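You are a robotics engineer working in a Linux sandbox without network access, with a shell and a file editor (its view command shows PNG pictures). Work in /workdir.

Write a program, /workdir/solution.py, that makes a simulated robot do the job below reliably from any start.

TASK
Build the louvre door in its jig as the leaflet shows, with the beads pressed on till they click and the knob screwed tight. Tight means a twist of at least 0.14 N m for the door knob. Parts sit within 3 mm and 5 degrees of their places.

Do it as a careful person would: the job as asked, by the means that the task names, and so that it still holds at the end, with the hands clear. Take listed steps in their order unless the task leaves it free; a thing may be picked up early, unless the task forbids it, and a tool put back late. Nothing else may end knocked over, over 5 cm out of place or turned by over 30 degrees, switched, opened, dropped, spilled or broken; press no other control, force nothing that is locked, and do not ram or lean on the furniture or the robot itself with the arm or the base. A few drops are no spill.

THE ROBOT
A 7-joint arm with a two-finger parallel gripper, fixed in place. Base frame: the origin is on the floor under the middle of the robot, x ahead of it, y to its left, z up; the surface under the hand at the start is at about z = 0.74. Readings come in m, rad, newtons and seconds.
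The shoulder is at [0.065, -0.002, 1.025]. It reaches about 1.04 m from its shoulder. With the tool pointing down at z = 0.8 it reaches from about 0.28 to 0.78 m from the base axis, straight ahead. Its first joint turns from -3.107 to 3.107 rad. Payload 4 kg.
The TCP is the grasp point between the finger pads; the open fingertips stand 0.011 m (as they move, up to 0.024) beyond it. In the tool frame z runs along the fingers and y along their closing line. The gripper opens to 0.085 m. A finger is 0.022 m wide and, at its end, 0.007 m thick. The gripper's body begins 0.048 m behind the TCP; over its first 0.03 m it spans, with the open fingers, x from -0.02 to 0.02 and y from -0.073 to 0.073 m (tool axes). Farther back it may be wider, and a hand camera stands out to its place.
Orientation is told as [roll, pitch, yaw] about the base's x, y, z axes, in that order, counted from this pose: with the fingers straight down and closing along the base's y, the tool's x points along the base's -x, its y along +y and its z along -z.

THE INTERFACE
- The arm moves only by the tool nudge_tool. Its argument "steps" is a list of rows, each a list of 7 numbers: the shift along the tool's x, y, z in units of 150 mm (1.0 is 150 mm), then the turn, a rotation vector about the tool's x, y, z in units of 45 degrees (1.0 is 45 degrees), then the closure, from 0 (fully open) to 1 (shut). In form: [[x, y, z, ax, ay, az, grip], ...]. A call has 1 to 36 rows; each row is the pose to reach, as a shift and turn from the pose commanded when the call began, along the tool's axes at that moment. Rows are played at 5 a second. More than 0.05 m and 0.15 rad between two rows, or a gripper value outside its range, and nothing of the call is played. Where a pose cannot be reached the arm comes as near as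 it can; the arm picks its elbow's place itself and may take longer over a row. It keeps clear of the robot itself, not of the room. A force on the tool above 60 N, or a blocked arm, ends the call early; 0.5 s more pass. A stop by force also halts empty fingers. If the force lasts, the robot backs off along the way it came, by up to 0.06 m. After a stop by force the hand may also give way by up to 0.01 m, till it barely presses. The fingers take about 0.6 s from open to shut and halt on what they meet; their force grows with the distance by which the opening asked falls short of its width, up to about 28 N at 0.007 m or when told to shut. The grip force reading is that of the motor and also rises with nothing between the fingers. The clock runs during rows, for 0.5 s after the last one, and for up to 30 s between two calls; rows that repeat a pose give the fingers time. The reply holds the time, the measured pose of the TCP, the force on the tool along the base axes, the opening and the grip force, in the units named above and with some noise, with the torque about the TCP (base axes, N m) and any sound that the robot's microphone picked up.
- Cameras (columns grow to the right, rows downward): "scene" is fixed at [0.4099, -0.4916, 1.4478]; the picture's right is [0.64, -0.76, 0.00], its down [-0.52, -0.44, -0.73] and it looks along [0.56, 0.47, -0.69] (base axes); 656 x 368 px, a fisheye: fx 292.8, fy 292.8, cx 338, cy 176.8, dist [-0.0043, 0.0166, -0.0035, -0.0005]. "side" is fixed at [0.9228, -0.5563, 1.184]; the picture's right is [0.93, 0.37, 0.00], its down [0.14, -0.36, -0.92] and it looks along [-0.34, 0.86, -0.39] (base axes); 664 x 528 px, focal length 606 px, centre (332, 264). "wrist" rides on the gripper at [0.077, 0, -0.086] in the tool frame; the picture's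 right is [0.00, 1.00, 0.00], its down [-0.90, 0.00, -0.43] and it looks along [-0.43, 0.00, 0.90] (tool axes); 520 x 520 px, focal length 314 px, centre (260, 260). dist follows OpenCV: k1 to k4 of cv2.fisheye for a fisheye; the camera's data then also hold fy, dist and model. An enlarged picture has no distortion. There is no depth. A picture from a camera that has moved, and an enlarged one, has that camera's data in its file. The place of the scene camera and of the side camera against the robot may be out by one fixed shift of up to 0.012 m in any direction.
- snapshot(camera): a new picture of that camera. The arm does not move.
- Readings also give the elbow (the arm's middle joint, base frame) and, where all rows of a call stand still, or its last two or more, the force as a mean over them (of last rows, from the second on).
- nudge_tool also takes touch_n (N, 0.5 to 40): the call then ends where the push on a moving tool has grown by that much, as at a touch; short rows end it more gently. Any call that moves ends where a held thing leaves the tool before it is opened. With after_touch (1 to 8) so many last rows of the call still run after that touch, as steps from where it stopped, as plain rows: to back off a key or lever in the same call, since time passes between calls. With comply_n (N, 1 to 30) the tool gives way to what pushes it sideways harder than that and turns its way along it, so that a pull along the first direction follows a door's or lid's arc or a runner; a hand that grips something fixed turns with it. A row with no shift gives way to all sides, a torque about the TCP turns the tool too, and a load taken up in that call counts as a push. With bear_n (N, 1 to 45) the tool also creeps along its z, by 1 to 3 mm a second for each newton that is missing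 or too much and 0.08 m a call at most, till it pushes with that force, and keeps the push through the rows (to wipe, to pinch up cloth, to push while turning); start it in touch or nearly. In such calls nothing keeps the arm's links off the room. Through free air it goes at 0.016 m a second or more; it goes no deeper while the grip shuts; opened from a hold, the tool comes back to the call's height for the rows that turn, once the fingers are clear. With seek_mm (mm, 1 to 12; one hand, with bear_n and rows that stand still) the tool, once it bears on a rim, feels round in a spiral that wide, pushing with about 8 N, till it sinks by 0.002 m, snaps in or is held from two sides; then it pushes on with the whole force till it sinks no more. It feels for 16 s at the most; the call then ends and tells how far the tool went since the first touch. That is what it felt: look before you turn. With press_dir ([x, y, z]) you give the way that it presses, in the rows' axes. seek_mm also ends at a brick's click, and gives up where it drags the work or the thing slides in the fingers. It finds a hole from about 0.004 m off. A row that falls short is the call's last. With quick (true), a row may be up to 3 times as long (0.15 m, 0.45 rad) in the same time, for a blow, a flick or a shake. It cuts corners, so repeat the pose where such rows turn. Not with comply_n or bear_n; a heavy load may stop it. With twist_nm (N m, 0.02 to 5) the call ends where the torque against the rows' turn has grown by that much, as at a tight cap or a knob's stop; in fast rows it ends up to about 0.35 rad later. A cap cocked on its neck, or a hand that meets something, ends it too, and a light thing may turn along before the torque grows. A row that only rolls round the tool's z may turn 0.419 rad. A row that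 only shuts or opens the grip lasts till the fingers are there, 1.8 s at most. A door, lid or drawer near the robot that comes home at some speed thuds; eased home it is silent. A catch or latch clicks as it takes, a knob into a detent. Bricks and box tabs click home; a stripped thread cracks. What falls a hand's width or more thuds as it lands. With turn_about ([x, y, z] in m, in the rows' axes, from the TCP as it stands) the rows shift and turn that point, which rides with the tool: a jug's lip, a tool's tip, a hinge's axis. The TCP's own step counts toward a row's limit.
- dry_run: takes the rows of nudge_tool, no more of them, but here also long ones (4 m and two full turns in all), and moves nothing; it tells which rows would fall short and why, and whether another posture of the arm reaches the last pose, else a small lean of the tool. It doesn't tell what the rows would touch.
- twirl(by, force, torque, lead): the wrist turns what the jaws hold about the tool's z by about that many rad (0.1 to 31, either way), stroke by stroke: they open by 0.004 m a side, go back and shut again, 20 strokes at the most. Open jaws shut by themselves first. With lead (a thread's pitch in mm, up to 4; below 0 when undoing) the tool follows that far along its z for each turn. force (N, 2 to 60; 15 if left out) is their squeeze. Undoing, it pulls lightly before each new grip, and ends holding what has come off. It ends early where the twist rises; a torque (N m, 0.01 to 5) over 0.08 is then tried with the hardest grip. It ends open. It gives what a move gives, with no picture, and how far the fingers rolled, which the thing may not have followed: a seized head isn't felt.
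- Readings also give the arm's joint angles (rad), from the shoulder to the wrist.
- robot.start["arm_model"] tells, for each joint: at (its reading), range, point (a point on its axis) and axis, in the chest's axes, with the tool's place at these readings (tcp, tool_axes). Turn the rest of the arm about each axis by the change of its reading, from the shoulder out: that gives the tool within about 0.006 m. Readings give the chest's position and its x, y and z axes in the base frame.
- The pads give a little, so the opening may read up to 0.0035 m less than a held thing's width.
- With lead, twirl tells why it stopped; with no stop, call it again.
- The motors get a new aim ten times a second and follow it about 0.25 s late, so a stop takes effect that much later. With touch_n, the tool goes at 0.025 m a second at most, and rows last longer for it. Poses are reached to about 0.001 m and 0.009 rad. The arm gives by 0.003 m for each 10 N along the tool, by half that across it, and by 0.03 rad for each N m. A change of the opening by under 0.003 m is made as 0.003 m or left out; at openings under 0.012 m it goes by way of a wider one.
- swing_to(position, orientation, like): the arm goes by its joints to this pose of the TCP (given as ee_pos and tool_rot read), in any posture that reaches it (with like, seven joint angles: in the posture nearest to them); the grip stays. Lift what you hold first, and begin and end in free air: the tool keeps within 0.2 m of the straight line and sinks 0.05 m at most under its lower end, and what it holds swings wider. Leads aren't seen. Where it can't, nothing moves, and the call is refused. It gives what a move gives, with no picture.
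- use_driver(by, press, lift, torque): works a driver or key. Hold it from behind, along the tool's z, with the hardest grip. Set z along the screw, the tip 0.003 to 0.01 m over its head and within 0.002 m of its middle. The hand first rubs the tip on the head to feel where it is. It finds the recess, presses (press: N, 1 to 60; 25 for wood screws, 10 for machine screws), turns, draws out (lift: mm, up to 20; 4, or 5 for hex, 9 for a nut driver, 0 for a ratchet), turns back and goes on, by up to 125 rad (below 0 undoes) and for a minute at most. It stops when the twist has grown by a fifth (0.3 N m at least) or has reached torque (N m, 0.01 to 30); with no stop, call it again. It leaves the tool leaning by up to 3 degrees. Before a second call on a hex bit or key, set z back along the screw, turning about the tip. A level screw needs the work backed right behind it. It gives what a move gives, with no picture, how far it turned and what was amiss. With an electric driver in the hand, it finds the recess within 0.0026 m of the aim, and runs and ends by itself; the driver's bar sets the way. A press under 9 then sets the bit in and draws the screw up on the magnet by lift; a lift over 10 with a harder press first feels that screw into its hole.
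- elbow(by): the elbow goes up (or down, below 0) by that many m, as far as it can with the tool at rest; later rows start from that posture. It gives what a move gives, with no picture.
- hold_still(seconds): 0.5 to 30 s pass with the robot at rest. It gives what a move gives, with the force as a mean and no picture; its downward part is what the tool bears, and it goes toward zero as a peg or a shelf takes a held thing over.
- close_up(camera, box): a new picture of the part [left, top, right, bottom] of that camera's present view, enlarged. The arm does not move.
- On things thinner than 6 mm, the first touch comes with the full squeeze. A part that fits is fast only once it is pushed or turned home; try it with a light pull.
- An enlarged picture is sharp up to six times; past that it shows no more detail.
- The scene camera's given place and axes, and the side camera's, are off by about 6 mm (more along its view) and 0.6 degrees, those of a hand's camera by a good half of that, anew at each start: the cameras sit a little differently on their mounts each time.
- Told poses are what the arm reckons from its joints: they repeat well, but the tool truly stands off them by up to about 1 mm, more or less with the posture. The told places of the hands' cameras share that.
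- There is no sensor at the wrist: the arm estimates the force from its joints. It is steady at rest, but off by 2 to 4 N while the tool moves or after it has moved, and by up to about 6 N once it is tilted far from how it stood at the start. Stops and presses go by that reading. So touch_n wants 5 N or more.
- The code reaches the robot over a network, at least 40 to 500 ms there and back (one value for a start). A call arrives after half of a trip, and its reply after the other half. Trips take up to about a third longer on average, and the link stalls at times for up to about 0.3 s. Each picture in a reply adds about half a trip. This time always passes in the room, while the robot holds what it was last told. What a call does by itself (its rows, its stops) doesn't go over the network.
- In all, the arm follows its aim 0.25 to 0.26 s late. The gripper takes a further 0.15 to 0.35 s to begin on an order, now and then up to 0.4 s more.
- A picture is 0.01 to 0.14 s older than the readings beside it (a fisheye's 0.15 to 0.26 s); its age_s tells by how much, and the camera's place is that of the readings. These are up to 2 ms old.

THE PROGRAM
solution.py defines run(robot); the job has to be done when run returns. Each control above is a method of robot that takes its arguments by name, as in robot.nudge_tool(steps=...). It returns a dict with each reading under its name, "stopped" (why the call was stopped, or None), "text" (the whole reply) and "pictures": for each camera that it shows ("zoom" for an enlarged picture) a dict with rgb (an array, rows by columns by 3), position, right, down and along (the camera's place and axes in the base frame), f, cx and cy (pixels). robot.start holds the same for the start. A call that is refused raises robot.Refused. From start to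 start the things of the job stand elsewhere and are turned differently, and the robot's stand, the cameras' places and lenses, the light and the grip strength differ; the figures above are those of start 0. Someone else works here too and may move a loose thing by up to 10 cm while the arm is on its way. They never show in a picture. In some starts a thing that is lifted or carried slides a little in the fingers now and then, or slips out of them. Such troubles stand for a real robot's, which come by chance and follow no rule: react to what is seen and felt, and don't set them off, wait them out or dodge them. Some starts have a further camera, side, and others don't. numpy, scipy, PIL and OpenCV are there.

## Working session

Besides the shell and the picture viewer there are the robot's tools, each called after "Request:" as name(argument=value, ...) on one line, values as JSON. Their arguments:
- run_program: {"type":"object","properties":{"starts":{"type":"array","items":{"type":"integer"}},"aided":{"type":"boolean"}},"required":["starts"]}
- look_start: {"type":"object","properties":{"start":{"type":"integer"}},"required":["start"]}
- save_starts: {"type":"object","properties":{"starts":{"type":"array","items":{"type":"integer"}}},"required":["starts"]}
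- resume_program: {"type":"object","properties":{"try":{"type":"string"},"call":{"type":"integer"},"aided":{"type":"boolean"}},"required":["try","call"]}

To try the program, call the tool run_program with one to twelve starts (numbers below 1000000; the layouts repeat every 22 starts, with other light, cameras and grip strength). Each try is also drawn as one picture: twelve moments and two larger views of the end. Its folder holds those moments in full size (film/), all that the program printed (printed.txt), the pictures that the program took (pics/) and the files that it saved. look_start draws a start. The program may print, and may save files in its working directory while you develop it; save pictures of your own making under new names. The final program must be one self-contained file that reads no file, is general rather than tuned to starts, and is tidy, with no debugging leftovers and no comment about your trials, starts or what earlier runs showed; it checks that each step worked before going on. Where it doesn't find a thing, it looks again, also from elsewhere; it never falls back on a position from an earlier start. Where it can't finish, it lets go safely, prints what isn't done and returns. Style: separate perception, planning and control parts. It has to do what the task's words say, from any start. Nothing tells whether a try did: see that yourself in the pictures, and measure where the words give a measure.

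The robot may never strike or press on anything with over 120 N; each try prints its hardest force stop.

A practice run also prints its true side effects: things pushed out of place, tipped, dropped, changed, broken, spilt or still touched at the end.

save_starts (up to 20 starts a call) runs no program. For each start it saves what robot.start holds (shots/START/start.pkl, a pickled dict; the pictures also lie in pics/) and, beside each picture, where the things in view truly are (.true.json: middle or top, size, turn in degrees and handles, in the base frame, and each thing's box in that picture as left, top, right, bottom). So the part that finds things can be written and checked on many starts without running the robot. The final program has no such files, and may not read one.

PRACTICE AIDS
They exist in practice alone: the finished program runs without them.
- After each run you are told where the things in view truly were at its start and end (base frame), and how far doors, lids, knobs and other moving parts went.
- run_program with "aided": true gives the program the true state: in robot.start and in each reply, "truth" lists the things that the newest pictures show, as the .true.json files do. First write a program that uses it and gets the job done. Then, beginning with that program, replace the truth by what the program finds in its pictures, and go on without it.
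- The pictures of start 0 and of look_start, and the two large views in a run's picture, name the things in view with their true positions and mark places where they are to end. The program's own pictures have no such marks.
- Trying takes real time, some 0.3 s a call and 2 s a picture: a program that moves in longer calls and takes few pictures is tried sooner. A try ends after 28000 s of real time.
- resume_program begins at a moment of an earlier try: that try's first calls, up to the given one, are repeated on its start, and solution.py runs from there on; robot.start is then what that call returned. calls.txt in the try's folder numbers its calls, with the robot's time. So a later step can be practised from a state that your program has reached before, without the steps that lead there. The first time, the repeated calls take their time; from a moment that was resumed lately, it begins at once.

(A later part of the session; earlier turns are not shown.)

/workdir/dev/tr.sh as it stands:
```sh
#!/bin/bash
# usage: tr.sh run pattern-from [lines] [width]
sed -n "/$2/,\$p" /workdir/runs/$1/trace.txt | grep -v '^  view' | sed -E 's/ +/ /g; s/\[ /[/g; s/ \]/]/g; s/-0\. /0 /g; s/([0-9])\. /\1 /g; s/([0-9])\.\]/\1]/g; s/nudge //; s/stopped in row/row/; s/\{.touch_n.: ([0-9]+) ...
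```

Request:
run_program(starts=[116,124,125,126,127,128,129,130,131,132,133,134], aided=true)

```text
start 116: the program ran to its end; ended at 2157 s after 762 calls; force stops 0; side effects: none; picture: runs/032_start116/film.png
truly, at the start (base frame, m): knob stile middle [0.3, 0.449, 0.761], turned 47.0 degrees; plain stile middle [0.252, 0.5, 0.755], turned 45.0 degrees; door rail middle [0.925, 0.098, 0.755], turned -151.0 degrees; door rail middle [0.113, 0.542, 0.755], turned 156.0 degrees; walnut peg middle [0.254, 0.647, 0.767], turned -135.0 degrees; walnut peg middle [0.279, 0.622, 0.767], turned -135.0 degrees; walnut peg middle [0.279, 0.672, 0.767], turned -135.0 degrees; walnut peg middle [0.305, 0.647, 0.767], turned -135.0 degrees; louvre slat middle [0.588, 0.035, 0.77], turned -45.0 degrees; louvre slat middle [0.606, 0.016, 0.77], turned -45.0 degrees; louvre slat middle [0.624, -0.002, 0.77], turned -45.0 degrees; louvre slat middle [0.643, -0.021, 0.77], turned -45.0 degrees; louvre slat middle [0.661, -0.039, 0.77], turned -45.0 degrees; louvre slat middle [0.68, -0.057, 0.77], turned -45.0 degrees; louvre slat middle [0.698, -0.076, 0.77], turned -45.0 degrees; louvre slat middle [0.716, -0.094, 0.77], turned -45.0 degrees
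truly, at the end (base frame, m): knob stile middle [0.422, 0.21, 0.773], turned -45.0 degrees; plain stile middle [0.547, 0.335, 0.767], turned -45.0 degrees; door rail middle [0.588, 0.168, 0.767], turned -45.0 degrees; door rail middle [0.38, 0.376, 0.767], turned 135.0 degrees; walnut peg middle [0.443, 0.438, 0.773], turned 180.0 degrees; walnut peg middle [0.318, 0.314, 0.773], turned 180.0 degrees; walnut peg middle [0.651, 0.23, 0.773], turned 123.0 degrees; walnut peg middle [0.526, 0.106, 0.773], turned 137.0 degrees; louvre slat middle [0.409, 0.348, 0.768], turned -45.0 degrees; louvre slat middle [0.427, 0.329, 0.768], turned -45.0 degrees; louvre slat middle [0.446, 0.311, 0.768], turned -45.0 degrees; louvre slat middle [0.464, 0.292, 0.768], turned -45.0 degrees; louvre slat middle [0.482, 0.274, 0.768], turned -45.0 degrees; louvre slat middle [0.501, 0.256, 0.768], turned -45.0 degrees; louvre slat middle [0.519, 0.238, 0.768], turned -45.0 degrees; louvre slat middle [0.538, 0.219, 0.768], turned -45.0 degrees
right rail: the rail has slipped out of the fingers
slat 2: the slat has slipped out of the fingers
knob: the fingers have missed the knob
knob: the knob is no longer where it was
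knob: the knob has slipped out of the fingers
knob: the knob is no longer where it was
knob: the knob is no longer where it was
The door is built.

start 124: the program ran to its end; ended at 1112 s after 462 calls; force stops 0; side effects: none; picture: runs/032_start124/film.png
truly, at the start (base frame, m): knob stile middle [0.481, 0.206, 0.761], turned -1.0 degrees; plain stile middle [0.483, 0.275, 0.755], turned -2.0 degrees; door rail middle [0.786, -0.309, 0.755], turned -10.0 degrees; door rail middle [0.77, 0.446, 0.755], turned -79.0 degrees; walnut peg middle [0.587, 0.378, 0.767], turned 180.0 degrees; walnut peg middle [0.587, 0.342, 0.767], turned 180.0 degrees; walnut peg middle [0.623, 0.378, 0.767], turned 180.0 degrees; walnut peg middle [0.623, 0.342, 0.767], turned 180.0 degrees; louvre slat middle [0.39, -0.291, 0.77], turned -90.0 degrees; louvre slat middle [0.39, -0.317, 0.77], turned -90.0 degrees; louvre slat middle [0.39, -0.343, 0.77], turned -90.0 degrees; louvre slat middle [0.39, -0.369, 0.77], turned -90.0 degrees; louvre slat middle [0.39, -0.395, 0.77], turned -90.0 degrees; louvre slat middle [0.39, -0.421, 0.77], turned -90.0 degrees; louvre slat middle [0.39, -0.447, 0.77], turned -90.0 degrees; louvre slat middle [0.39, -0.473, 0.77], turned -90.0 degrees
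truly, at the end (base frame, m): knob stile middle [0.397, -0.05, 0.773], turned -90.0 degrees; plain stile middle [0.573, -0.05, 0.767], turned -90.0 degrees; door rail middle [0.485, 0.097, 0.767], turned -90.0 degrees; door rail middle [0.485, -0.197, 0.767], turned -90.0 degrees; walnut peg middle [0.397, -0.197, 0.773], turned 93.0 degrees; walnut peg middle [0.397, 0.097, 0.773], turned 135.0 degrees; walnut peg middle [0.573, -0.197, 0.773], turned 135.0 degrees; walnut peg middle [0.573, 0.097, 0.773], turned 135.0 degrees; louvre slat middle [0.485, 0.057, 0.768], turned -90.0 degrees; louvre slat middle [0.486, 0.031, 0.768], turned -90.0 degrees; louvre slat middle [0.486, 0.005, 0.768], turned -90.0 degrees; louvre slat middle [0.485, -0.021, 0.768], turned -90.0 degrees; louvre slat middle [0.486, -0.047, 0.768], turned -90.0 degrees; louvre slat middle [0.485, -0.073, 0.768], turned -90.0 degrees; louvre slat middle [0.485, -0.099, 0.768], turned -90.0 degrees; louvre slat middle [0.485, -0.125, 0.768], turned -90.0 degrees
The door is built.

start 125: the program ran to its end; ended at 1092 s after 456 calls; force stops 0; side effects: none; picture: runs/032_start125/film.png
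truly, at the start (base frame, m): knob stile middle [0.467, 0.088, 0.761], turned -2.0 degrees; plain stile middle [0.604, 0.168, 0.755], turned -4.0 degrees; door rail middle [0.743, -0.522, 0.755], turned -141.0 degrees; door rail middle [0.4, 0.33, 0.755], turned 173.0 degrees; walnut peg middle [0.587, 0.278, 0.767], turned 180.0 degrees; walnut peg middle [0.587, 0.242, 0.767], turned 180.0 degrees; walnut peg middle [0.623, 0.278, 0.767], turned 180.0 degrees; walnut peg middle [0.623, 0.242, 0.767], turned 180.0 degrees; louvre slat middle [0.39, -0.391, 0.77], turned -90.0 degrees; louvre slat middle [0.39, -0.417, 0.77], turned -90.0 degrees; louvre slat middle [0.39, -0.443, 0.77], turned -90.0 degrees; louvre slat middle [0.39, -0.469, 0.77], turned -90.0 degrees; louvre slat middle [0.39, -0.495, 0.77], turned -90.0 degrees; louvre slat middle [0.39, -0.521, 0.77], turned -90.0 degrees; louvre slat middle [0.39, -0.547, 0.77], turned -90.0 degrees; louvre slat middle [0.39, -0.573, 0.77], turned -90.0 degrees
truly, at the end (base frame, m): knob stile middle [0.397, -0.15, 0.773], turned -90.0 degrees; plain stile middle [0.573, -0.15, 0.767], turned -90.0 degrees; door rail middle [0.485, -0.297, 0.767], turned -90.0 degrees; door rail middle [0.485, -0.003, 0.767], turned 90.0 degrees; walnut peg middle [0.397, -0.297, 0.773], turned 89.0 degrees; walnut peg middle [0.397, -0.003, 0.773], turned 135.0 degrees; walnut peg middle [0.573, -0.297, 0.773], turned 90.0 degrees; walnut peg middle [0.573, -0.003, 0.773], turned 135.0 degrees; louvre slat middle [0.485, -0.043, 0.768], turned -90.0 degrees; louvre slat middle [0.485, -0.069, 0.768], turned -90.0 degrees; louvre slat middle [0.485, -0.095, 0.768], turned -90.0 degrees; louvre slat middle [0.485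, -0.121, 0.768], turned -90.0 degrees; louvre slat middle [0.485, -0.147, 0.768], turned -90.0 degrees; louvre slat middle [0.485, -0.173, 0.768], turned -90.0 degrees; louvre slat middle [0.485, -0.199, 0.768], turned -90.0 degrees; louvre slat middle [0.485, -0.225, 0.768], turned -90.0 degrees
The door is built.

start 126: the program ran to its end; ended at 1273 s after 509 calls; force stops 0; side effects: none; picture: runs/032_start126/film.png
truly, at the start (base frame, m): knob stile middle [0.345, 0.391, 0.761], turned 45.0 degrees; plain stile middle [0.304, 0.475, 0.755], turned 46.0 degrees; door rail middle [0.989, 0.198, 0.755], turned 145.0 degrees; door rail middle [0.105, 0.522, 0.755], turned 82.0 degrees; walnut peg middle [0.289, 0.612, 0.767], turned -135.0 degrees; walnut peg middle [0.315, 0.586, 0.767], turned -135.0 degrees; walnut peg middle [0.315, 0.637, 0.767], turned -135.0 degrees; walnut peg middle [0.34, 0.612, 0.767], turned -135.0 degrees; louvre slat middle [0.623, -0.001, 0.77], turned -45.0 degrees; louvre slat middle [0.641, -0.019, 0.77], turned -45.0 degrees; louvre slat middle [0.66, -0.037, 0.77], turned -45.0 degrees; louvre slat middle [0.678, -0.056, 0.77], turned -45.0 degrees; louvre slat middle [0.697, -0.074, 0.77], turned -45.0 degrees; louvre slat middle [0.715, -0.092, 0.77], turned -45.0 degrees; louvre slat middle [0.733, -0.111, 0.77], turned -45.0 degrees; louvre slat middle [0.752, -0.129, 0.77], turned -45.0 degrees
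truly, at the end (base frame, m): knob stile middle [0.457, 0.175, 0.773], turned -45.0 degrees; plain stile middle [0.582, 0.3, 0.767], turned -45.0 degrees; door rail middle [0.624, 0.133, 0.767], turned 135.0 degrees; door rail middle [0.415, 0.341, 0.767], turned -45.0 degrees; walnut peg middle [0.477, 0.404, 0.773], turned -180.0 degrees; walnut peg middle [0.353, 0.279, 0.773], turned -135.0 degrees; walnut peg middle [0.686, 0.195, 0.773], turned 135.0 degrees; walnut peg middle [0.561, 0.071, 0.773], turned -180.0 degrees; louvre slat middle [0.444, 0.312, 0.768], turned -45.0 degrees; louvre slat middle [0.463, 0.294, 0.768], turned -45.0 degrees; louvre slat middle [0.481, 0.276, 0.768], turned -45.0 degrees; louvre slat middle [0.499, 0.257, 0.768], turned -45.0 degrees; louvre slat middle [0.518, 0.239, 0.768], turned -45.0 degrees; louvre slat middle [0.536, 0.221, 0.768], turned -45.0 degrees; louvre slat middle [0.555, 0.203, 0.768], turned -45.0 degrees; louvre slat middle [0.573, 0.184, 0.768], turned -45.0 degrees
second stile: the plain stile has slipped out of the fingers
tightening the knob: the knob is not screwed down
The door is built.

start 127: the program ran to its end; ended at 1604 s after 605 calls; force stops 0; side effects: none; picture: runs/032_start127/film.png
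truly, at the start (base frame, m): knob stile middle [0.346, 0.496, 0.761], turned 42.0 degrees; plain stile middle [0.329, 0.596, 0.755], turned 46.0 degrees; door rail middle [0.915, 0.229, 0.755], turned 32.0 degrees; door rail middle [0.128, 0.608, 0.755], turned -104.0 degrees; walnut peg middle [0.289, 0.682, 0.767], turned -135.0 degrees; walnut peg middle [0.315, 0.657, 0.767], turned -135.0 degrees; walnut peg middle [0.315, 0.708, 0.767], turned -135.0 degrees; walnut peg middle [0.34, 0.682, 0.767], turned -135.0 degrees; louvre slat middle [0.623, 0.07, 0.77], turned -45.0 degrees; louvre slat middle [0.641, 0.052, 0.77], turned -45.0 degrees; louvre slat middle [0.66, 0.033, 0.77], turned -45.0 degrees; louvre slat middle [0.678, 0.015, 0.77], turned -45.0 degrees; louvre slat middle [0.697, -0.003, 0.77], turned -45.0 degrees; louvre slat middle [0.715, -0.022, 0.77], turned -45.0 degrees; louvre slat middle [0.733, -0.04, 0.77], turned -45.0 degrees; louvre slat middle [0.752, -0.059, 0.77], turned -45.0 degrees
truly, at the end (base frame, m): knob stile middle [0.457, 0.245, 0.773], turned -45.0 degrees; plain stile middle [0.582, 0.37, 0.767], turned -45.0 degrees; door rail middle [0.624, 0.203, 0.767], turned 135.0 degrees; door rail middle [0.416, 0.412, 0.767], turned 135.0 degrees; walnut peg middle [0.478, 0.474, 0.773], turned -180.0 degrees; walnut peg middle [0.354, 0.349, 0.773], turned 90.0 degrees; walnut peg middle [0.686, 0.266, 0.773], turned -180.0 degrees; walnut peg middle [0.561, 0.141, 0.773], turned -179.0 degrees; louvre slat middle [0.445, 0.383, 0.768], turned -45.0 degrees; louvre slat middle [0.463, 0.365, 0.768], turned -45.0 degrees; louvre slat middle [0.481, 0.346, 0.768], turned -45.0 degrees; louvre slat middle [0.499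, 0.328, 0.768], turned -45.0 degrees; louvre slat middle [0.518, 0.309, 0.768], turned -45.0 degrees; louvre slat middle [0.536, 0.291, 0.768], turned -45.0 degrees; louvre slat middle [0.555, 0.273, 0.768], turned -45.0 degrees; louvre slat middle [0.573, 0.254, 0.768], turned -45.0 degrees
first stile: the knob stile has slipped out of the fingers
peg 1: the peg has slipped out of the fingers
peg 3: the peg has slipped out of the fingers
The door is built.

start 128: the program ran to its end; ended at 1262 s after 515 calls; force stops 0; side effects: none; picture: runs/032_start128/film.png
truly, at the start (base frame, m): knob stile middle [0.332, 0.48, 0.761], turned 44.0 degrees; plain stile middle [0.281, 0.523, 0.755], turned 45.0 degrees; door rail middle [0.967, 0.168, 0.755], turned 39.0 degrees; door rail middle [0.192, 0.568, 0.755], turned -64.0 degrees; walnut peg middle [0.289, 0.682, 0.767], turned -135.0 degrees; walnut peg middle [0.315, 0.657, 0.767], turned -135.0 degrees; walnut peg middle [0.315, 0.708, 0.767], turned -135.0 degrees; walnut peg middle [0.34, 0.682, 0.767], turned -135.0 degrees; louvre slat middle [0.623, 0.07, 0.77], turned -45.0 degrees; louvre slat middle [0.641, 0.052, 0.77], turned -45.0 degrees; louvre slat middle [0.66, 0.033, 0.77], turned -45.0 degrees; louvre slat middle [0.678, 0.015, 0.77], turned -45.0 degrees; louvre slat middle [0.697, -0.003, 0.77], turned -45.0 degrees; louvre slat middle [0.715, -0.022, 0.77], turned -45.0 degrees; louvre slat middle [0.733, -0.04, 0.77], turned -45.0 degrees; louvre slat middle [0.752, -0.059, 0.77], turned -45.0 degrees
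truly, at the end (base frame, m): knob stile middle [0.457, 0.245, 0.773], turned -45.0 degrees; plain stile middle [0.582, 0.37, 0.767], turned -45.0 degrees; door rail middle [0.624, 0.204, 0.767], turned 135.0 degrees; door rail middle [0.415, 0.412, 0.767], turned -45.0 degrees; walnut peg middle [0.478, 0.474, 0.773], turned 180.0 degrees; walnut peg middle [0.354, 0.349, 0.773], turned 180.0 degrees; walnut peg middle [0.686, 0.266, 0.773], turned 180.0 degrees; walnut peg middle [0.561, 0.142, 0.773], turned 125.0 degrees; louvre slat middle [0.444, 0.383, 0.768], turned -45.0 degrees; louvre slat middle [0.463, 0.365, 0.768], turned -45.0 degrees; louvre slat middle [0.481, 0.346, 0.768], turned -45.0 degrees; louvre slat middle [0.499, 0.327, 0.768], turned -45.0 degrees; louvre slat middle [0.518, 0.309, 0.768], turned -45.0 degrees; louvre slat middle [0.536, 0.291, 0.768], turned -45.0 degrees; louvre slat middle [0.554, 0.272, 0.768], turned -45.0 degrees; louvre slat middle [0.573, 0.254, 0.768], turned -45.0 degrees
The door is built.

start 129: the program ran to its end; ended at 1048 s after 304 calls; force stops 0; side effects: none; picture: runs/032_start129/film.png
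truly, at the start (base frame, m): knob stile middle [0.516, 0.365, 0.761], turned 16.0 degrees; plain stile middle [0.58, 0.154, 0.755], turned 10.0 degrees; door rail middle [0.678, -0.495, 0.755], turned 154.0 degrees; door rail middle [0.43, 0.252, 0.755], turned -90.0 degrees; walnut peg middle [0.587, 0.278, 0.767], turned 180.0 degrees; walnut peg middle [0.587, 0.242, 0.767], turned 180.0 degrees; walnut peg middle [0.623, 0.278, 0.767], turned 180.0 degrees; walnut peg middle [0.623, 0.242, 0.767], turned 180.0 degrees; louvre slat middle [0.39, -0.391, 0.77], turned -90.0 degrees; louvre slat middle [0.39, -0.417, 0.77], turned -90.0 degrees; louvre slat middle [0.39, -0.443, 0.77], turned -90.0 degrees; louvre slat middle [0.39, -0.469, 0.77], turned -90.0 degrees; louvre slat middle [0.39, -0.495, 0.77], turned -90.0 degrees; louvre slat middle [0.39, -0.521, 0.77], turned -90.0 degrees; louvre slat middle [0.39, -0.547, 0.77], turned -90.0 degrees; louvre slat middle [0.39, -0.573, 0.77], turned -90.0 degrees
truly, at the end (base frame, m): knob stile middle [0.419, 0.368, 0.761], turned 17.0 degrees; plain stile middle [0.397, -0.15, 0.767], turned 90.0 degrees; door rail middle [0.678, -0.495, 0.755], turned 154.0 degrees; door rail middle [0.43, 0.252, 0.755], turned -90.0 degrees; walnut peg middle [0.587, 0.278, 0.767], turned 180.0 degrees; walnut peg middle [0.587, 0.242, 0.767], turned 180.0 degrees; walnut peg middle [0.623, 0.278, 0.767], turned 180.0 degrees; walnut peg middle [0.623, 0.242, 0.767], turned 180.0 degrees; louvre slat middle [0.39, -0.391, 0.77], turned -90.0 degrees; louvre slat middle [0.39, -0.417, 0.77], turned -90.0 degrees; louvre slat middle [0.39, -0.443, 0.77], turned -90.0 degrees; louvre slat middle [0.39, -0.469, 0.77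], turned -90.0 degrees; louvre slat middle [0.39, -0.495, 0.77], turned -90.0 degrees; louvre slat middle [0.39, -0.521, 0.77], turned -90.0 degrees; louvre slat middle [0.39, -0.547, 0.77], turned -90.0 degrees; louvre slat middle [0.39, -0.573, 0.77], turned -90.0 degrees
first stile: the knob stile does not lie as it should
first stile: the knob stile does not go in
first stile: the knob stile does not go in
second stile: the knob stile is no longer where it was
second stile: the place to go to is taken
second stile: the place to go to is taken
second stile: the place to go to is taken
second stile: the place to go to is taken
second stile: the place to go to is taken
second stile: the place to go to is taken
second stile: the place to go to is taken
second stile: the place to go to is taken
Not done: second stile, left rail, right rail, peg 1, peg 2, peg 3, peg 4, slat 1, slat 2, slat 3, slat 4, slat 5, slat 6, slat 7, slat 8, slat 9, far bead, near bead, knob, tightening the knob

start 130: the program ran to its end; ended at 1262 s after 464 calls; force stops 0; side effects: none; picture: runs/032_start130/film.png
truly, at the start (base frame, m): knob stile middle [0.491, 0.047, 0.761], turned 3.0 degrees; plain stile middle [0.478, 0.127, 0.755], turned 0.0 degrees; door rail middle [0.708, -0.521, 0.755], turned -49.0 degrees; door rail middle [0.504, 0.3, 0.755], turned 99.0 degrees; walnut peg middle [0.587, 0.228, 0.767], turned 180.0 degrees; walnut peg middle [0.587, 0.192, 0.767], turned 180.0 degrees; walnut peg middle [0.623, 0.228, 0.767], turned 180.0 degrees; walnut peg middle [0.623, 0.192, 0.767], turned 180.0 degrees; louvre slat middle [0.39, -0.441, 0.77], turned -90.0 degrees; louvre slat middle [0.39, -0.467, 0.77], turned -90.0 degrees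; louvre slat middle [0.39, -0.493, 0.77], turned -90.0 degrees; louvre slat middle [0.39, -0.519, 0.77], turned -90.0 degrees; louvre slat middle [0.39, -0.545, 0.77], turned -90.0 degrees; louvre slat middle [0.39, -0.571, 0.77], turned -90.0 degrees; louvre slat middle [0.39, -0.597, 0.77], turned -90.0 degrees; louvre slat middle [0.39, -0.623, 0.77], turned -90.0 degrees
truly, at the end (base frame, m): knob stile middle [0.397, -0.2, 0.773], turned -90.0 degrees; plain stile middle [0.573, -0.2, 0.767], turned -90.0 degrees; door rail middle [0.485, -0.347, 0.767], turned -90.0 degrees; door rail middle [0.486, -0.053, 0.767], turned 90.0 degrees; walnut peg middle [0.573, -0.053, 0.773], turned 135.0 degrees; walnut peg middle [0.397, -0.053, 0.773], turned -178.0 degrees; walnut peg middle [0.573, -0.347, 0.773], turned 135.0 degrees; walnut peg middle [0.397, -0.347, 0.773], turned 135.0 degrees; louvre slat middle [0.485, -0.093, 0.768], turned -90.0 degrees; louvre slat middle [0.485, -0.119, 0.768], turned -90.0 degrees; louvre slat middle [0.485, -0.145, 0.768], turned -90.0 degrees; louvre slat middle [0.485, -0.171, 0.768], turned -90.0 degrees; louvre slat middle [0.485, -0.197, 0.768], turned -90.0 degrees; louvre slat middle [0.485, -0.223, 0.768], turned -90.0 degrees; louvre slat middle [0.485, -0.249, 0.768], turned -90.0 degrees; louvre slat middle [0.485, -0.275, 0.768], turned -90.0 degrees
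The door is built.

start 131: the program ran to its end; ended at 1336 s after 515 calls; force stops 0; side effects: none; picture: runs/032_start131/film.png
truly, at the start (base frame, m): knob stile middle [0.491, 0.089, 0.761], turned 0.0 degrees; plain stile middle [0.52, 0.171, 0.755], turned -4.0 degrees; door rail middle [0.641, -0.479, 0.755], turned 178.0 degrees; door rail middle [0.428, 0.322, 0.755], turned 104.0 degrees; walnut peg middle [0.587, 0.278, 0.767], turned 180.0 degrees; walnut peg middle [0.587, 0.242, 0.767], turned 180.0 degrees; walnut peg middle [0.623, 0.278, 0.767], turned 180.0 degrees; walnut peg middle [0.623, 0.242, 0.767], turned 180.0 degrees; louvre slat middle [0.39, -0.391, 0.77], turned -90.0 degrees; louvre slat middle [0.39, -0.417, 0.77], turned -90.0 degrees; louvre slat middle [0.39, -0.443, 0.77], turned -90.0 degrees; louvre slat middle [0.39, -0.469, 0.77], turned -90.0 degrees; louvre slat middle [0.39, -0.495, 0.77], turned -90.0 degrees; louvre slat middle [0.39, -0.521, 0.77], turned -90.0 degrees; louvre slat middle [0.39, -0.547, 0.77], turned -90.0 degrees; louvre slat middle [0.39, -0.573, 0.77], turned -90.0 degrees
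truly, at the end (base frame, m): knob stile middle [0.397, -0.15, 0.773], turned -90.0 degrees; plain stile middle [0.573, -0.15, 0.767], turned -90.0 degrees; door rail middle [0.485, -0.297, 0.767], turned -90.0 degrees; door rail middle [0.485, -0.003, 0.767], turned 90.0 degrees; walnut peg middle [0.397, -0.297, 0.773], turned 90.0 degrees; walnut peg middle [0.397, -0.003, 0.773], turned 134.0 degrees; walnut peg middle [0.573, -0.297, 0.773], turned 96.0 degrees; walnut peg middle [0.573, -0.003, 0.773], turned 135.0 degrees; louvre slat middle [0.485, -0.044, 0.768], turned -90.0 degrees; louvre slat middle [0.485, -0.07, 0.768], turned -90.0 degrees; louvre slat middle [0.485, -0.096, 0.768], turned -90.0 degrees; louvre slat middle [0.485, -0.122, 0.768], turned -90.0 degrees; louvre slat middle [0.485, -0.148, 0.768], turned -90.0 degrees; louvre slat middle [0.485, -0.174, 0.768], turned -90.0 degrees; louvre slat middle [0.485, -0.2, 0.768], turned -90.0 degrees; louvre slat middle [0.485, -0.226, 0.768], turned -90.0 degrees
right rail: the rail is no longer where it was
slat 4: the slat has slipped out of the fingers
near bead: something is in the way at the bead
The door is built.

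start 132: the program ran to its end; ended at 1650 s after 630 calls; force stops 0; side effects: none; picture: runs/032_start132/film.png
truly, at the start (base frame, m): knob stile middle [0.353, 0.497, 0.761], turned 46.0 degrees; plain stile middle [0.311, 0.555, 0.755], turned 42.0 degrees; door rail middle [0.985, 0.163, 0.755], turned 101.0 degrees; door rail middle [0.16, 0.702, 0.755], turned -37.0 degrees; walnut peg middle [0.289, 0.682, 0.767], turned -135.0 degrees; walnut peg middle [0.315, 0.657, 0.767], turned -135.0 degrees; walnut peg middle [0.315, 0.708, 0.767], turned -135.0 degrees; walnut peg middle [0.34, 0.682, 0.767], turned -135.0 degrees; louvre slat middle [0.623, 0.07, 0.77], turned -45.0 degrees; louvre slat middle [0.641, 0.052, 0.77], turned -45.0 degrees; louvre slat middle [0.66, 0.033, 0.77], turned -45.0 degrees; louvre slat middle [0.678, 0.015, 0.77], turned -45.0 degrees; louvre slat middle [0.697, -0.004, 0.77], turned -45.0 degrees; louvre slat middle [0.715, -0.022, 0.77], turned -45.0 degrees; louvre slat middle [0.733, -0.04, 0.77], turned -45.0 degrees; louvre slat middle [0.752, -0.059, 0.77], turned -45.0 degrees
truly, at the end (base frame, m): knob stile middle [0.457, 0.246, 0.773], turned -45.0 degrees; plain stile middle [0.582, 0.37, 0.767], turned -45.0 degrees; door rail middle [0.624, 0.204, 0.767], turned 135.0 degrees; door rail middle [0.416, 0.412, 0.767], turned -45.0 degrees; walnut peg middle [0.478, 0.474, 0.773], turned -180.0 degrees; walnut peg middle [0.354, 0.349, 0.773], turned -179.0 degrees; walnut peg middle [0.686, 0.266, 0.773], turned 180.0 degrees; walnut peg middle [0.561, 0.142, 0.773], turned 146.0 degrees; louvre slat middle [0.445, 0.384, 0.768], turned -45.0 degrees; louvre slat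 middle [0.591, 0.236, 0.768], turned -45.0 degrees; louvre slat middle [0.463, 0.365, 0.768], turned -45.0 degrees; louvre slat middle [0.481, 0.347, 0.768], turned -45.0 degrees; louvre slat middle [0.499, 0.328, 0.768], turned -45.0 degrees; louvre slat middle [0.518, 0.31, 0.768], turned -45.0 degrees; louvre slat middle [0.536, 0.291, 0.768], turned -45.0 degrees; louvre slat middle [0.555, 0.273, 0.768], turned -45.0 degrees
right rail: the rail is no longer where it was
slat 2: the slat has slipped out of the fingers
slat 2: the slat has slipped out of the fingers
slat 2: the slat does not go in
knob: the knob has slipped out of the fingers
The door is built.

start 133: the program ran to its end; ended at 1447 s after 532 calls; force stops 0; side effects: none; picture: runs/032_start133/film.png
truly, at the start (base frame, m): knob stile middle [0.487, 0.099, 0.761], turned -4.0 degrees; plain stile middle [0.508, 0.179, 0.755], turned -2.0 degrees; door rail middle [0.664, -0.518, 0.755], turned -173.0 degrees; door rail middle [0.521, 0.35, 0.755], turned -84.0 degrees; walnut peg middle [0.587, 0.278, 0.767], turned 180.0 degrees; walnut peg middle [0.587, 0.242, 0.767], turned 180.0 degrees; walnut peg middle [0.623, 0.278, 0.767], turned 180.0 degrees; walnut peg middle [0.623, 0.242, 0.767], turned 180.0 degrees; louvre slat middle [0.39, -0.391, 0.77], turned -90.0 degrees; louvre slat middle [0.39, -0.417, 0.77], turned -90.0 degrees; louvre slat middle [0.39, -0.443, 0.77], turned -90.0 degrees; louvre slat middle [0.39, -0.469, 0.77], turned -90.0 degrees; louvre slat middle [0.39, -0.495, 0.77], turned -90.0 degrees; louvre slat middle [0.39, -0.521, 0.77], turned -90.0 degrees; louvre slat middle [0.39, -0.547, 0.77], turned -90.0 degrees; louvre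 slat middle [0.39, -0.573, 0.77], turned -90.0 degrees
truly, at the end (base frame, m): knob stile middle [0.397, -0.15, 0.773], turned -90.0 degrees; plain stile middle [0.573, -0.15, 0.767], turned -90.0 degrees; door rail middle [0.485, -0.297, 0.767], turned -90.0 degrees; door rail middle [0.485, -0.003, 0.767], turned -90.0 degrees; walnut peg middle [0.397, -0.297, 0.773], turned 87.0 degrees; walnut peg middle [0.397, -0.003, 0.773], turned 135.0 degrees; walnut peg middle [0.573, -0.297, 0.773], turned 90.0 degrees; walnut peg middle [0.573, -0.003, 0.773], turned 167.0 degrees; louvre slat middle [0.485, -0.043, 0.768], turned -90.0 degrees; louvre slat middle [0.485, -0.069, 0.768], turned -90.0 degrees; louvre slat middle [0.485, -0.095, 0.768], turned -90.0 degrees; louvre slat middle [0.485, -0.121, 0.768], turned -90.0 degrees; louvre slat middle [0.485, -0.147, 0.768], turned -90.0 degrees; louvre slat middle [0.485, -0.173, 0.768], turned -90.0 degrees; louvre slat middle [0.485, -0.199, 0.768], turned -90.0 degrees; louvre slat middle [0.485, -0.225, 0.768], turned -90.0 degrees
first stile: the knob stile has slipped out of the fingers
peg 2: the peg has slipped out of the fingers
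The door is built.

start 134: the program ran to its end; ended at 1409 s after 520 calls; force stops 0; side effects: none; picture: runs/032_start134/film.png
truly, at the start (base frame, m): knob stile middle [0.306, 0.456, 0.761], turned 45.0 degrees; plain stile middle [0.252, 0.5, 0.755], turned 45.0 degrees; door rail middle [0.951, 0.197, 0.755], turned -106.0 degrees; door rail middle [0.136, 0.599, 0.755], turned 28.0 degrees; walnut peg middle [0.254, 0.647, 0.767], turned -135.0 degrees; walnut peg middle [0.279, 0.622, 0.767], turned -135.0 degrees; walnut peg middle [0.279, 0.672, 0.767], turned -135.0 degrees; walnut peg middle [0.305, 0.647, 0.767], turned -135.0 degrees; louvre slat middle [0.588, 0.035, 0.77], turned -45.0 degrees; louvre slat middle [0.606, 0.016, 0.77], turned -45.0 degrees; louvre slat middle [0.624, -0.002, 0.77], turned -45.0 degrees; louvre slat middle [0.643, -0.021, 0.77], turned -45.0 degrees; louvre slat middle [0.661, -0.039, 0.77], turned -45.0 degrees; louvre slat middle [0.68, -0.057, 0.77], turned -45.0 degrees; louvre slat middle [0.698, -0.076, 0.77], turned -45.0 degrees; louvre slat middle [0.716, -0.094, 0.77], turned -45.0 degrees
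truly, at the end (base frame, m): knob stile middle [0.423, 0.21, 0.773], turned -45.0 degrees; plain stile middle [0.547, 0.335, 0.767], turned -45.0 degrees; door rail middle [0.589, 0.168, 0.767], turned -45.0 degrees; door rail middle [0.38, 0.377, 0.767], turned -45.0 degrees; walnut peg middle [0.443, 0.439, 0.773], turned 180.0 degrees; walnut peg middle [0.318, 0.314, 0.773], turned 180.0 degrees; walnut peg middle [0.651, 0.231, 0.773], turned 135.0 degrees; walnut peg middle [0.526, 0.106, 0.773], turned 139.0 degrees; louvre slat middle [0.41, 0.348, 0.768], turned -45.0 degrees; louvre slat middle [0.428, 0.329, 0.768], turned -45.0 degrees; louvre slat middle [0.446, 0.311, 0.768], turned -45.0 degrees; louvre slat middle [0.464, 0.292, 0.768], turned -45.0 degrees; louvre slat middle [0.483, 0.274, 0.768], turned -45.0 degrees; louvre slat middle [0.501, 0.255, 0.768], turned -45.0 degrees; louvre slat middle [0.519, 0.237, 0.768], turned -45.0 degrees; louvre slat middle [0.538, 0.219, 0.768], turned -45.0 degrees
near bead: the bead has slipped out of the fingers
The door is built.
```

```bash
cd /workdir && dev/tr.sh 032_start129 '== -1' 400 170 | grep -v '^ #' | head -70
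```

```text
== -1 finding the kit
 UNWOUND q=[0.3 0.4 0.1 1.2 0 1.6 0]
== 0 first stile
 fit6 knob stile v[18] d=[0.62 -2 0 0 0 -0.1] sup=0.62/0.05 n=185
 fit7 knob stile v[18] d=[1.21 -1.98 0 0 0 -0.12] sup=0.58/0.03 n=184
 fit8 knob stile v[18] d=[-6.07 2.03 0 0 0 -0.1] sup=0.77/0.52 n=182
 fit9 knob stile v[18] d=[-3.57 2.03 0 0 0 -0.11] sup=0.77/0.62 n=184
 fit10 plain stile v[18] d=[0.56 -2.01 0 0 0 -0.1] sup=0.67/0.19 n=185
 fit11 plain stile v[18] d=[0.2 -1.99 0 0 0 -0.12] sup=0.60/0.05 n=184
 fit12 plain stile v[18] d=[8.87 2 0 0 0 -0.09] sup=0.77/0.33 n=189
 fit13 plain stile v[18] d=[-2.62 1.98 0 0 0 -0.11] sup=0.60/0.07 n=184
 TAKE knob stile at=[-309 115 3.6] up=[0 0 1] yaw=-80 (0.0, 14.0, 20.0, 180.0, 0.0, 0.0, 0.0) w=44.0
 fit14 knob stile v[19] d=[-0.05 0.07 -0.56 -0.01 -0.05 0.08] sup=0.76/0.64 n=263
 fit15 knob stile v[19] d=[1.04 0.09 -0.36 0 -0.05 0.08] sup=0.68/0.45 n=255
 fit16 knob stile v[19] d=[-0.05 -3.93 -0.56 -0.01 -0.05 0.08] sup=0.76/0.64 n=263
 fit17 knob stile v[19] d=[3.94 0.07 -0.56 -0.01 -0.05 0.08] sup=0.76/0.64 n=263
 fit18 knob stile v[19] d=[-0.05 4.07 -0.56 -0.01 -0.05 0.08] sup=0.76/0.64 n=263
 fit19 knob stile v[20] d=[0.21 0 -0.33 0.13 -0.05 -0.05] sup=0.78/0.67 n=206
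 fit20 knob stile v[20] d=[-1.91 -0.01 -0.26 0.12 4.95 -0.05] sup=0.78/0.67 n=206
 fit21 knob stile v[20] d=[2.33 0 -0.22 0.14 -5.04 -0.04] sup=0.78/0.67 n=206
 fit22 knob stile v[20] d=[-4.02 -0.01 0 0.11 9.95 -0.06] sup=0.78/0.67 n=206
 fit23 knob stile v[20] d=[8.54 -0.21 0.72 -0.33 -10.01 -0.08] sup=0.68/0.50 n=207
 fit24 knob stile v[20] d=[0.21 0 4.66 0.14 -0.05 -0.05] sup=0.78/0.67 n=206
 fit25 knob stile v[20] d=[-1.48 -0.01 4.72 0.13 4.95 -0.05] sup=0.78/0.67 n=206
 fit26 knob stile v[20] d=[1.9 0 4.76 0.15 -5.04 -0.04] sup=0.78/0.67 n=206
 fit27 knob stile v[20] d=[-3.15 -0.01 4.92 0.12 9.95 -0.06] sup=0.78/0.67 n=206
 fit28 knob stile v[20] d=[3.57 0 4.99 0.15 -10.04 -0.03] sup=0.78/0.67 n=206
 fit29 knob stile v[20] d=[0.21 0 9.66 0.14 -0.05 -0.05] sup=0.78/0.67 n=206
 fit30 knob stile v[20] d=[-1.04 -0.01 9.7 0.13 4.95 -0.05] sup=0.78/0.67 n=206
 fit31 knob stile v[20] d=[1.46 0 9.73 0.15 -5.04 -0.04] sup=0.78/0.67 n=206
 fit32 knob stile v[20] d=[-2.28 -0.01 9.84 0.12 9.95 -0.06] sup=0.78/0.67 n=206
 fit33 knob stile v[20] d=[2.7 0.01 9.91 0.16 -10.04 -0.03] sup=0.78/0.67 n=206
 fit34 knob stile v[21] d=[1.32 0.14 1.54 0 0.04 0.02] sup=0.55/0.36 n=263
!! first stile: the knob stile does not lie as it should
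 likely v[22, 23, 24, 25] 0.35@[63 -88 41] 0.33@[22 -88 47] 0.32@[-21 -91 22] 0.32@[27 -90 17]
 likely v[26, 27, 28, 29] 0.37@[31 -89 22] 0.36@[17 -89 24] 0.35@[16 -89 19] 0.35@[74 -89 22]
 HUNT0 knob stile v[26, 27, 28, 29] m=1.20 sc=0.22 at=[28.2 -87.1 20.5] up=[0.04 0 1] yaw=0
 likely v[30, 31, 32, 33] 0.33@[22 -91 17] 0.32@[24 -90 26] 0.32@[23 -91 25] 0.31@[24 -91 23]
 HUNT1 knob stile v[30, 31, 32, 33] m=1.21 sc=0.22 at=[22.2 -87.2 20.4] up=[0.04 -0.02 1] yaw=0
 likely v[34, 35, 36, 37] 0.33@[32 -91 24] 0.32@[31 -91 23] 0.29@[23 -93 0] 0.28@[-20 -91 25]
 HUNT2 knob stile v[34, 35, 36, 37] m=1.10 sc=0.14 at=[28.3 -87.3 20.3] up=[0.04 0 1] yaw=0
 likely v[38, 39, 40, 41] 0.35@[23 -90 26] 0.34@[23 -90 23] 0.34@[25 -89 22] 0.32@[25 -89 24]
 HUNT3 knob stile v[38, 39, 40, 41] m=1.23 sc=0.25 at=[22.5 -87.3 20] up=[0.03 -0.01 1] yaw=0
 TAKE knob stile at=[22.5 -87.3 20] up=[0.03 -0.01 1] yaw=0 (0.0, 14.0, 20.0, 0.0, 0.0, 0.0, 0.0) w=44.0
 fit35 knob stile v[42] d=[0.25 -0.1 0.37 0.01 -0.07 0.05] sup=0.73/0.39 n=261
 fit36 knob stile v[42] d=[1.77 -0.1 0.51 0.01 -0.03 0.05] sup=0.83/0.64 n=262
 fit37 knob stile v[43] d=[0.27 -0.06 -0.02 0.18 0.05 0.14] sup=0.78/0.69 n=208
 fit38 knob stile v[43] d=[-1.8 -0.05 0.05 0.2 5.05 0.13] sup=0.79/0.69 n=208
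 fit39 knob stile v[43] d=[2.33 -0.06 0.1 0.17 -4.95 0.14] sup=0.78/0.69 n=208
 fit40 knob stile v[43] d=[-3.85 -0.05 0.29 0.21 10.04 0.12] sup=0.79/0.69 n=208
 fit41 knob stile v[43] d=[4.37 -0.07 0.39 0.15 -9.94 0.15] sup=0.78/0.69 n=208
 fit42 knob stile v[43] d=[0.27 -0.05 4.97 0.2 0.05 0.14] sup=0.79/0.69 n=208
 fit43 knob stile v[43] d=[-1.36 -0.05 5.02 0.21 5.04 0.13] sup=0.79/0.69 n=208
 fit44 knob stile v[43] d=[1.89 -0.06 5.07 0.18 -4.95 0.14] sup=0.78/0.69 n=208
 fit45 knob stile v[43] d=[-2.98 -0.04 5.21 0.22 10.04 0.12] sup=0.79/0.69 n=208
 fit46 knob stile v[43] d=[3.5 -0.06 5.31 0.17 -9.95 0.15] sup=0.78/0.69 n=208
 fit47 knob stile v[43] d=[0.27 -0.04 9.97 0.21 0.04 0.14] sup=0.79/0.69 n=208
 fit48 knob stile v[43] d=[-0.92 -0.04 9.99 0.23 5.04 0.13] sup=0.79/0.69 n=208
 fit49 knob stile v[43] d=[8.47 -0.26 10.55 -0.33 -5.15 0.13] sup=0.66/0.40 n=212
 fit50 knob stile v[43] d=[-2.11 -0.04 10.13 0.24 10.04 0.12] sup=0.79/0.69 n=208
 fit51 knob stile v[43] d=[9.42 -0.2 11.37 -0.2 -10.09 0.13] sup=0.66/0.41 n=214
!! first stile: the knob stile does not go in
 fit52 knob stile v[44] d=[-1.35 0.03 3.2 0.05 3.86 0.47] sup=0.78/0.69 n=199
 fit53 knob stile v[44] d=[-3.13 0.04 3.37 0.09 8.86 0.46] sup=0.78/0.69 n=199
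 fit54 knob stile v[44] d=[0.44 0.02 3.19 0.01 -1.13 0.47] sup=0.78/0.69 n=199
 fit55 knob stile v[44] d=[-4.89 0.04 3.69 0.12 13.86 0.46] sup=0.78/0.69 n=199
 fit56 knob stile v[44] d=[2.22 0.02 3.33 -0.02 -6.13 0.47] sup=0.78/0.69 n=199
 fit57 knob stile v[44] d=[-1.35 0.04 8.19 0.07 3.86 0.47] sup=0.78/0.69 n=199
 fit58 knob stile v[44] d=[-2.69 0.04 8.34 0.1 8.86 0.46] sup=0.78/0.69 n=199
 fit59 knob stile v[44] d=[5.65 -0.2 8.1 -0.61 -1.37 0.46] sup=0.70/0.52 n=205
```

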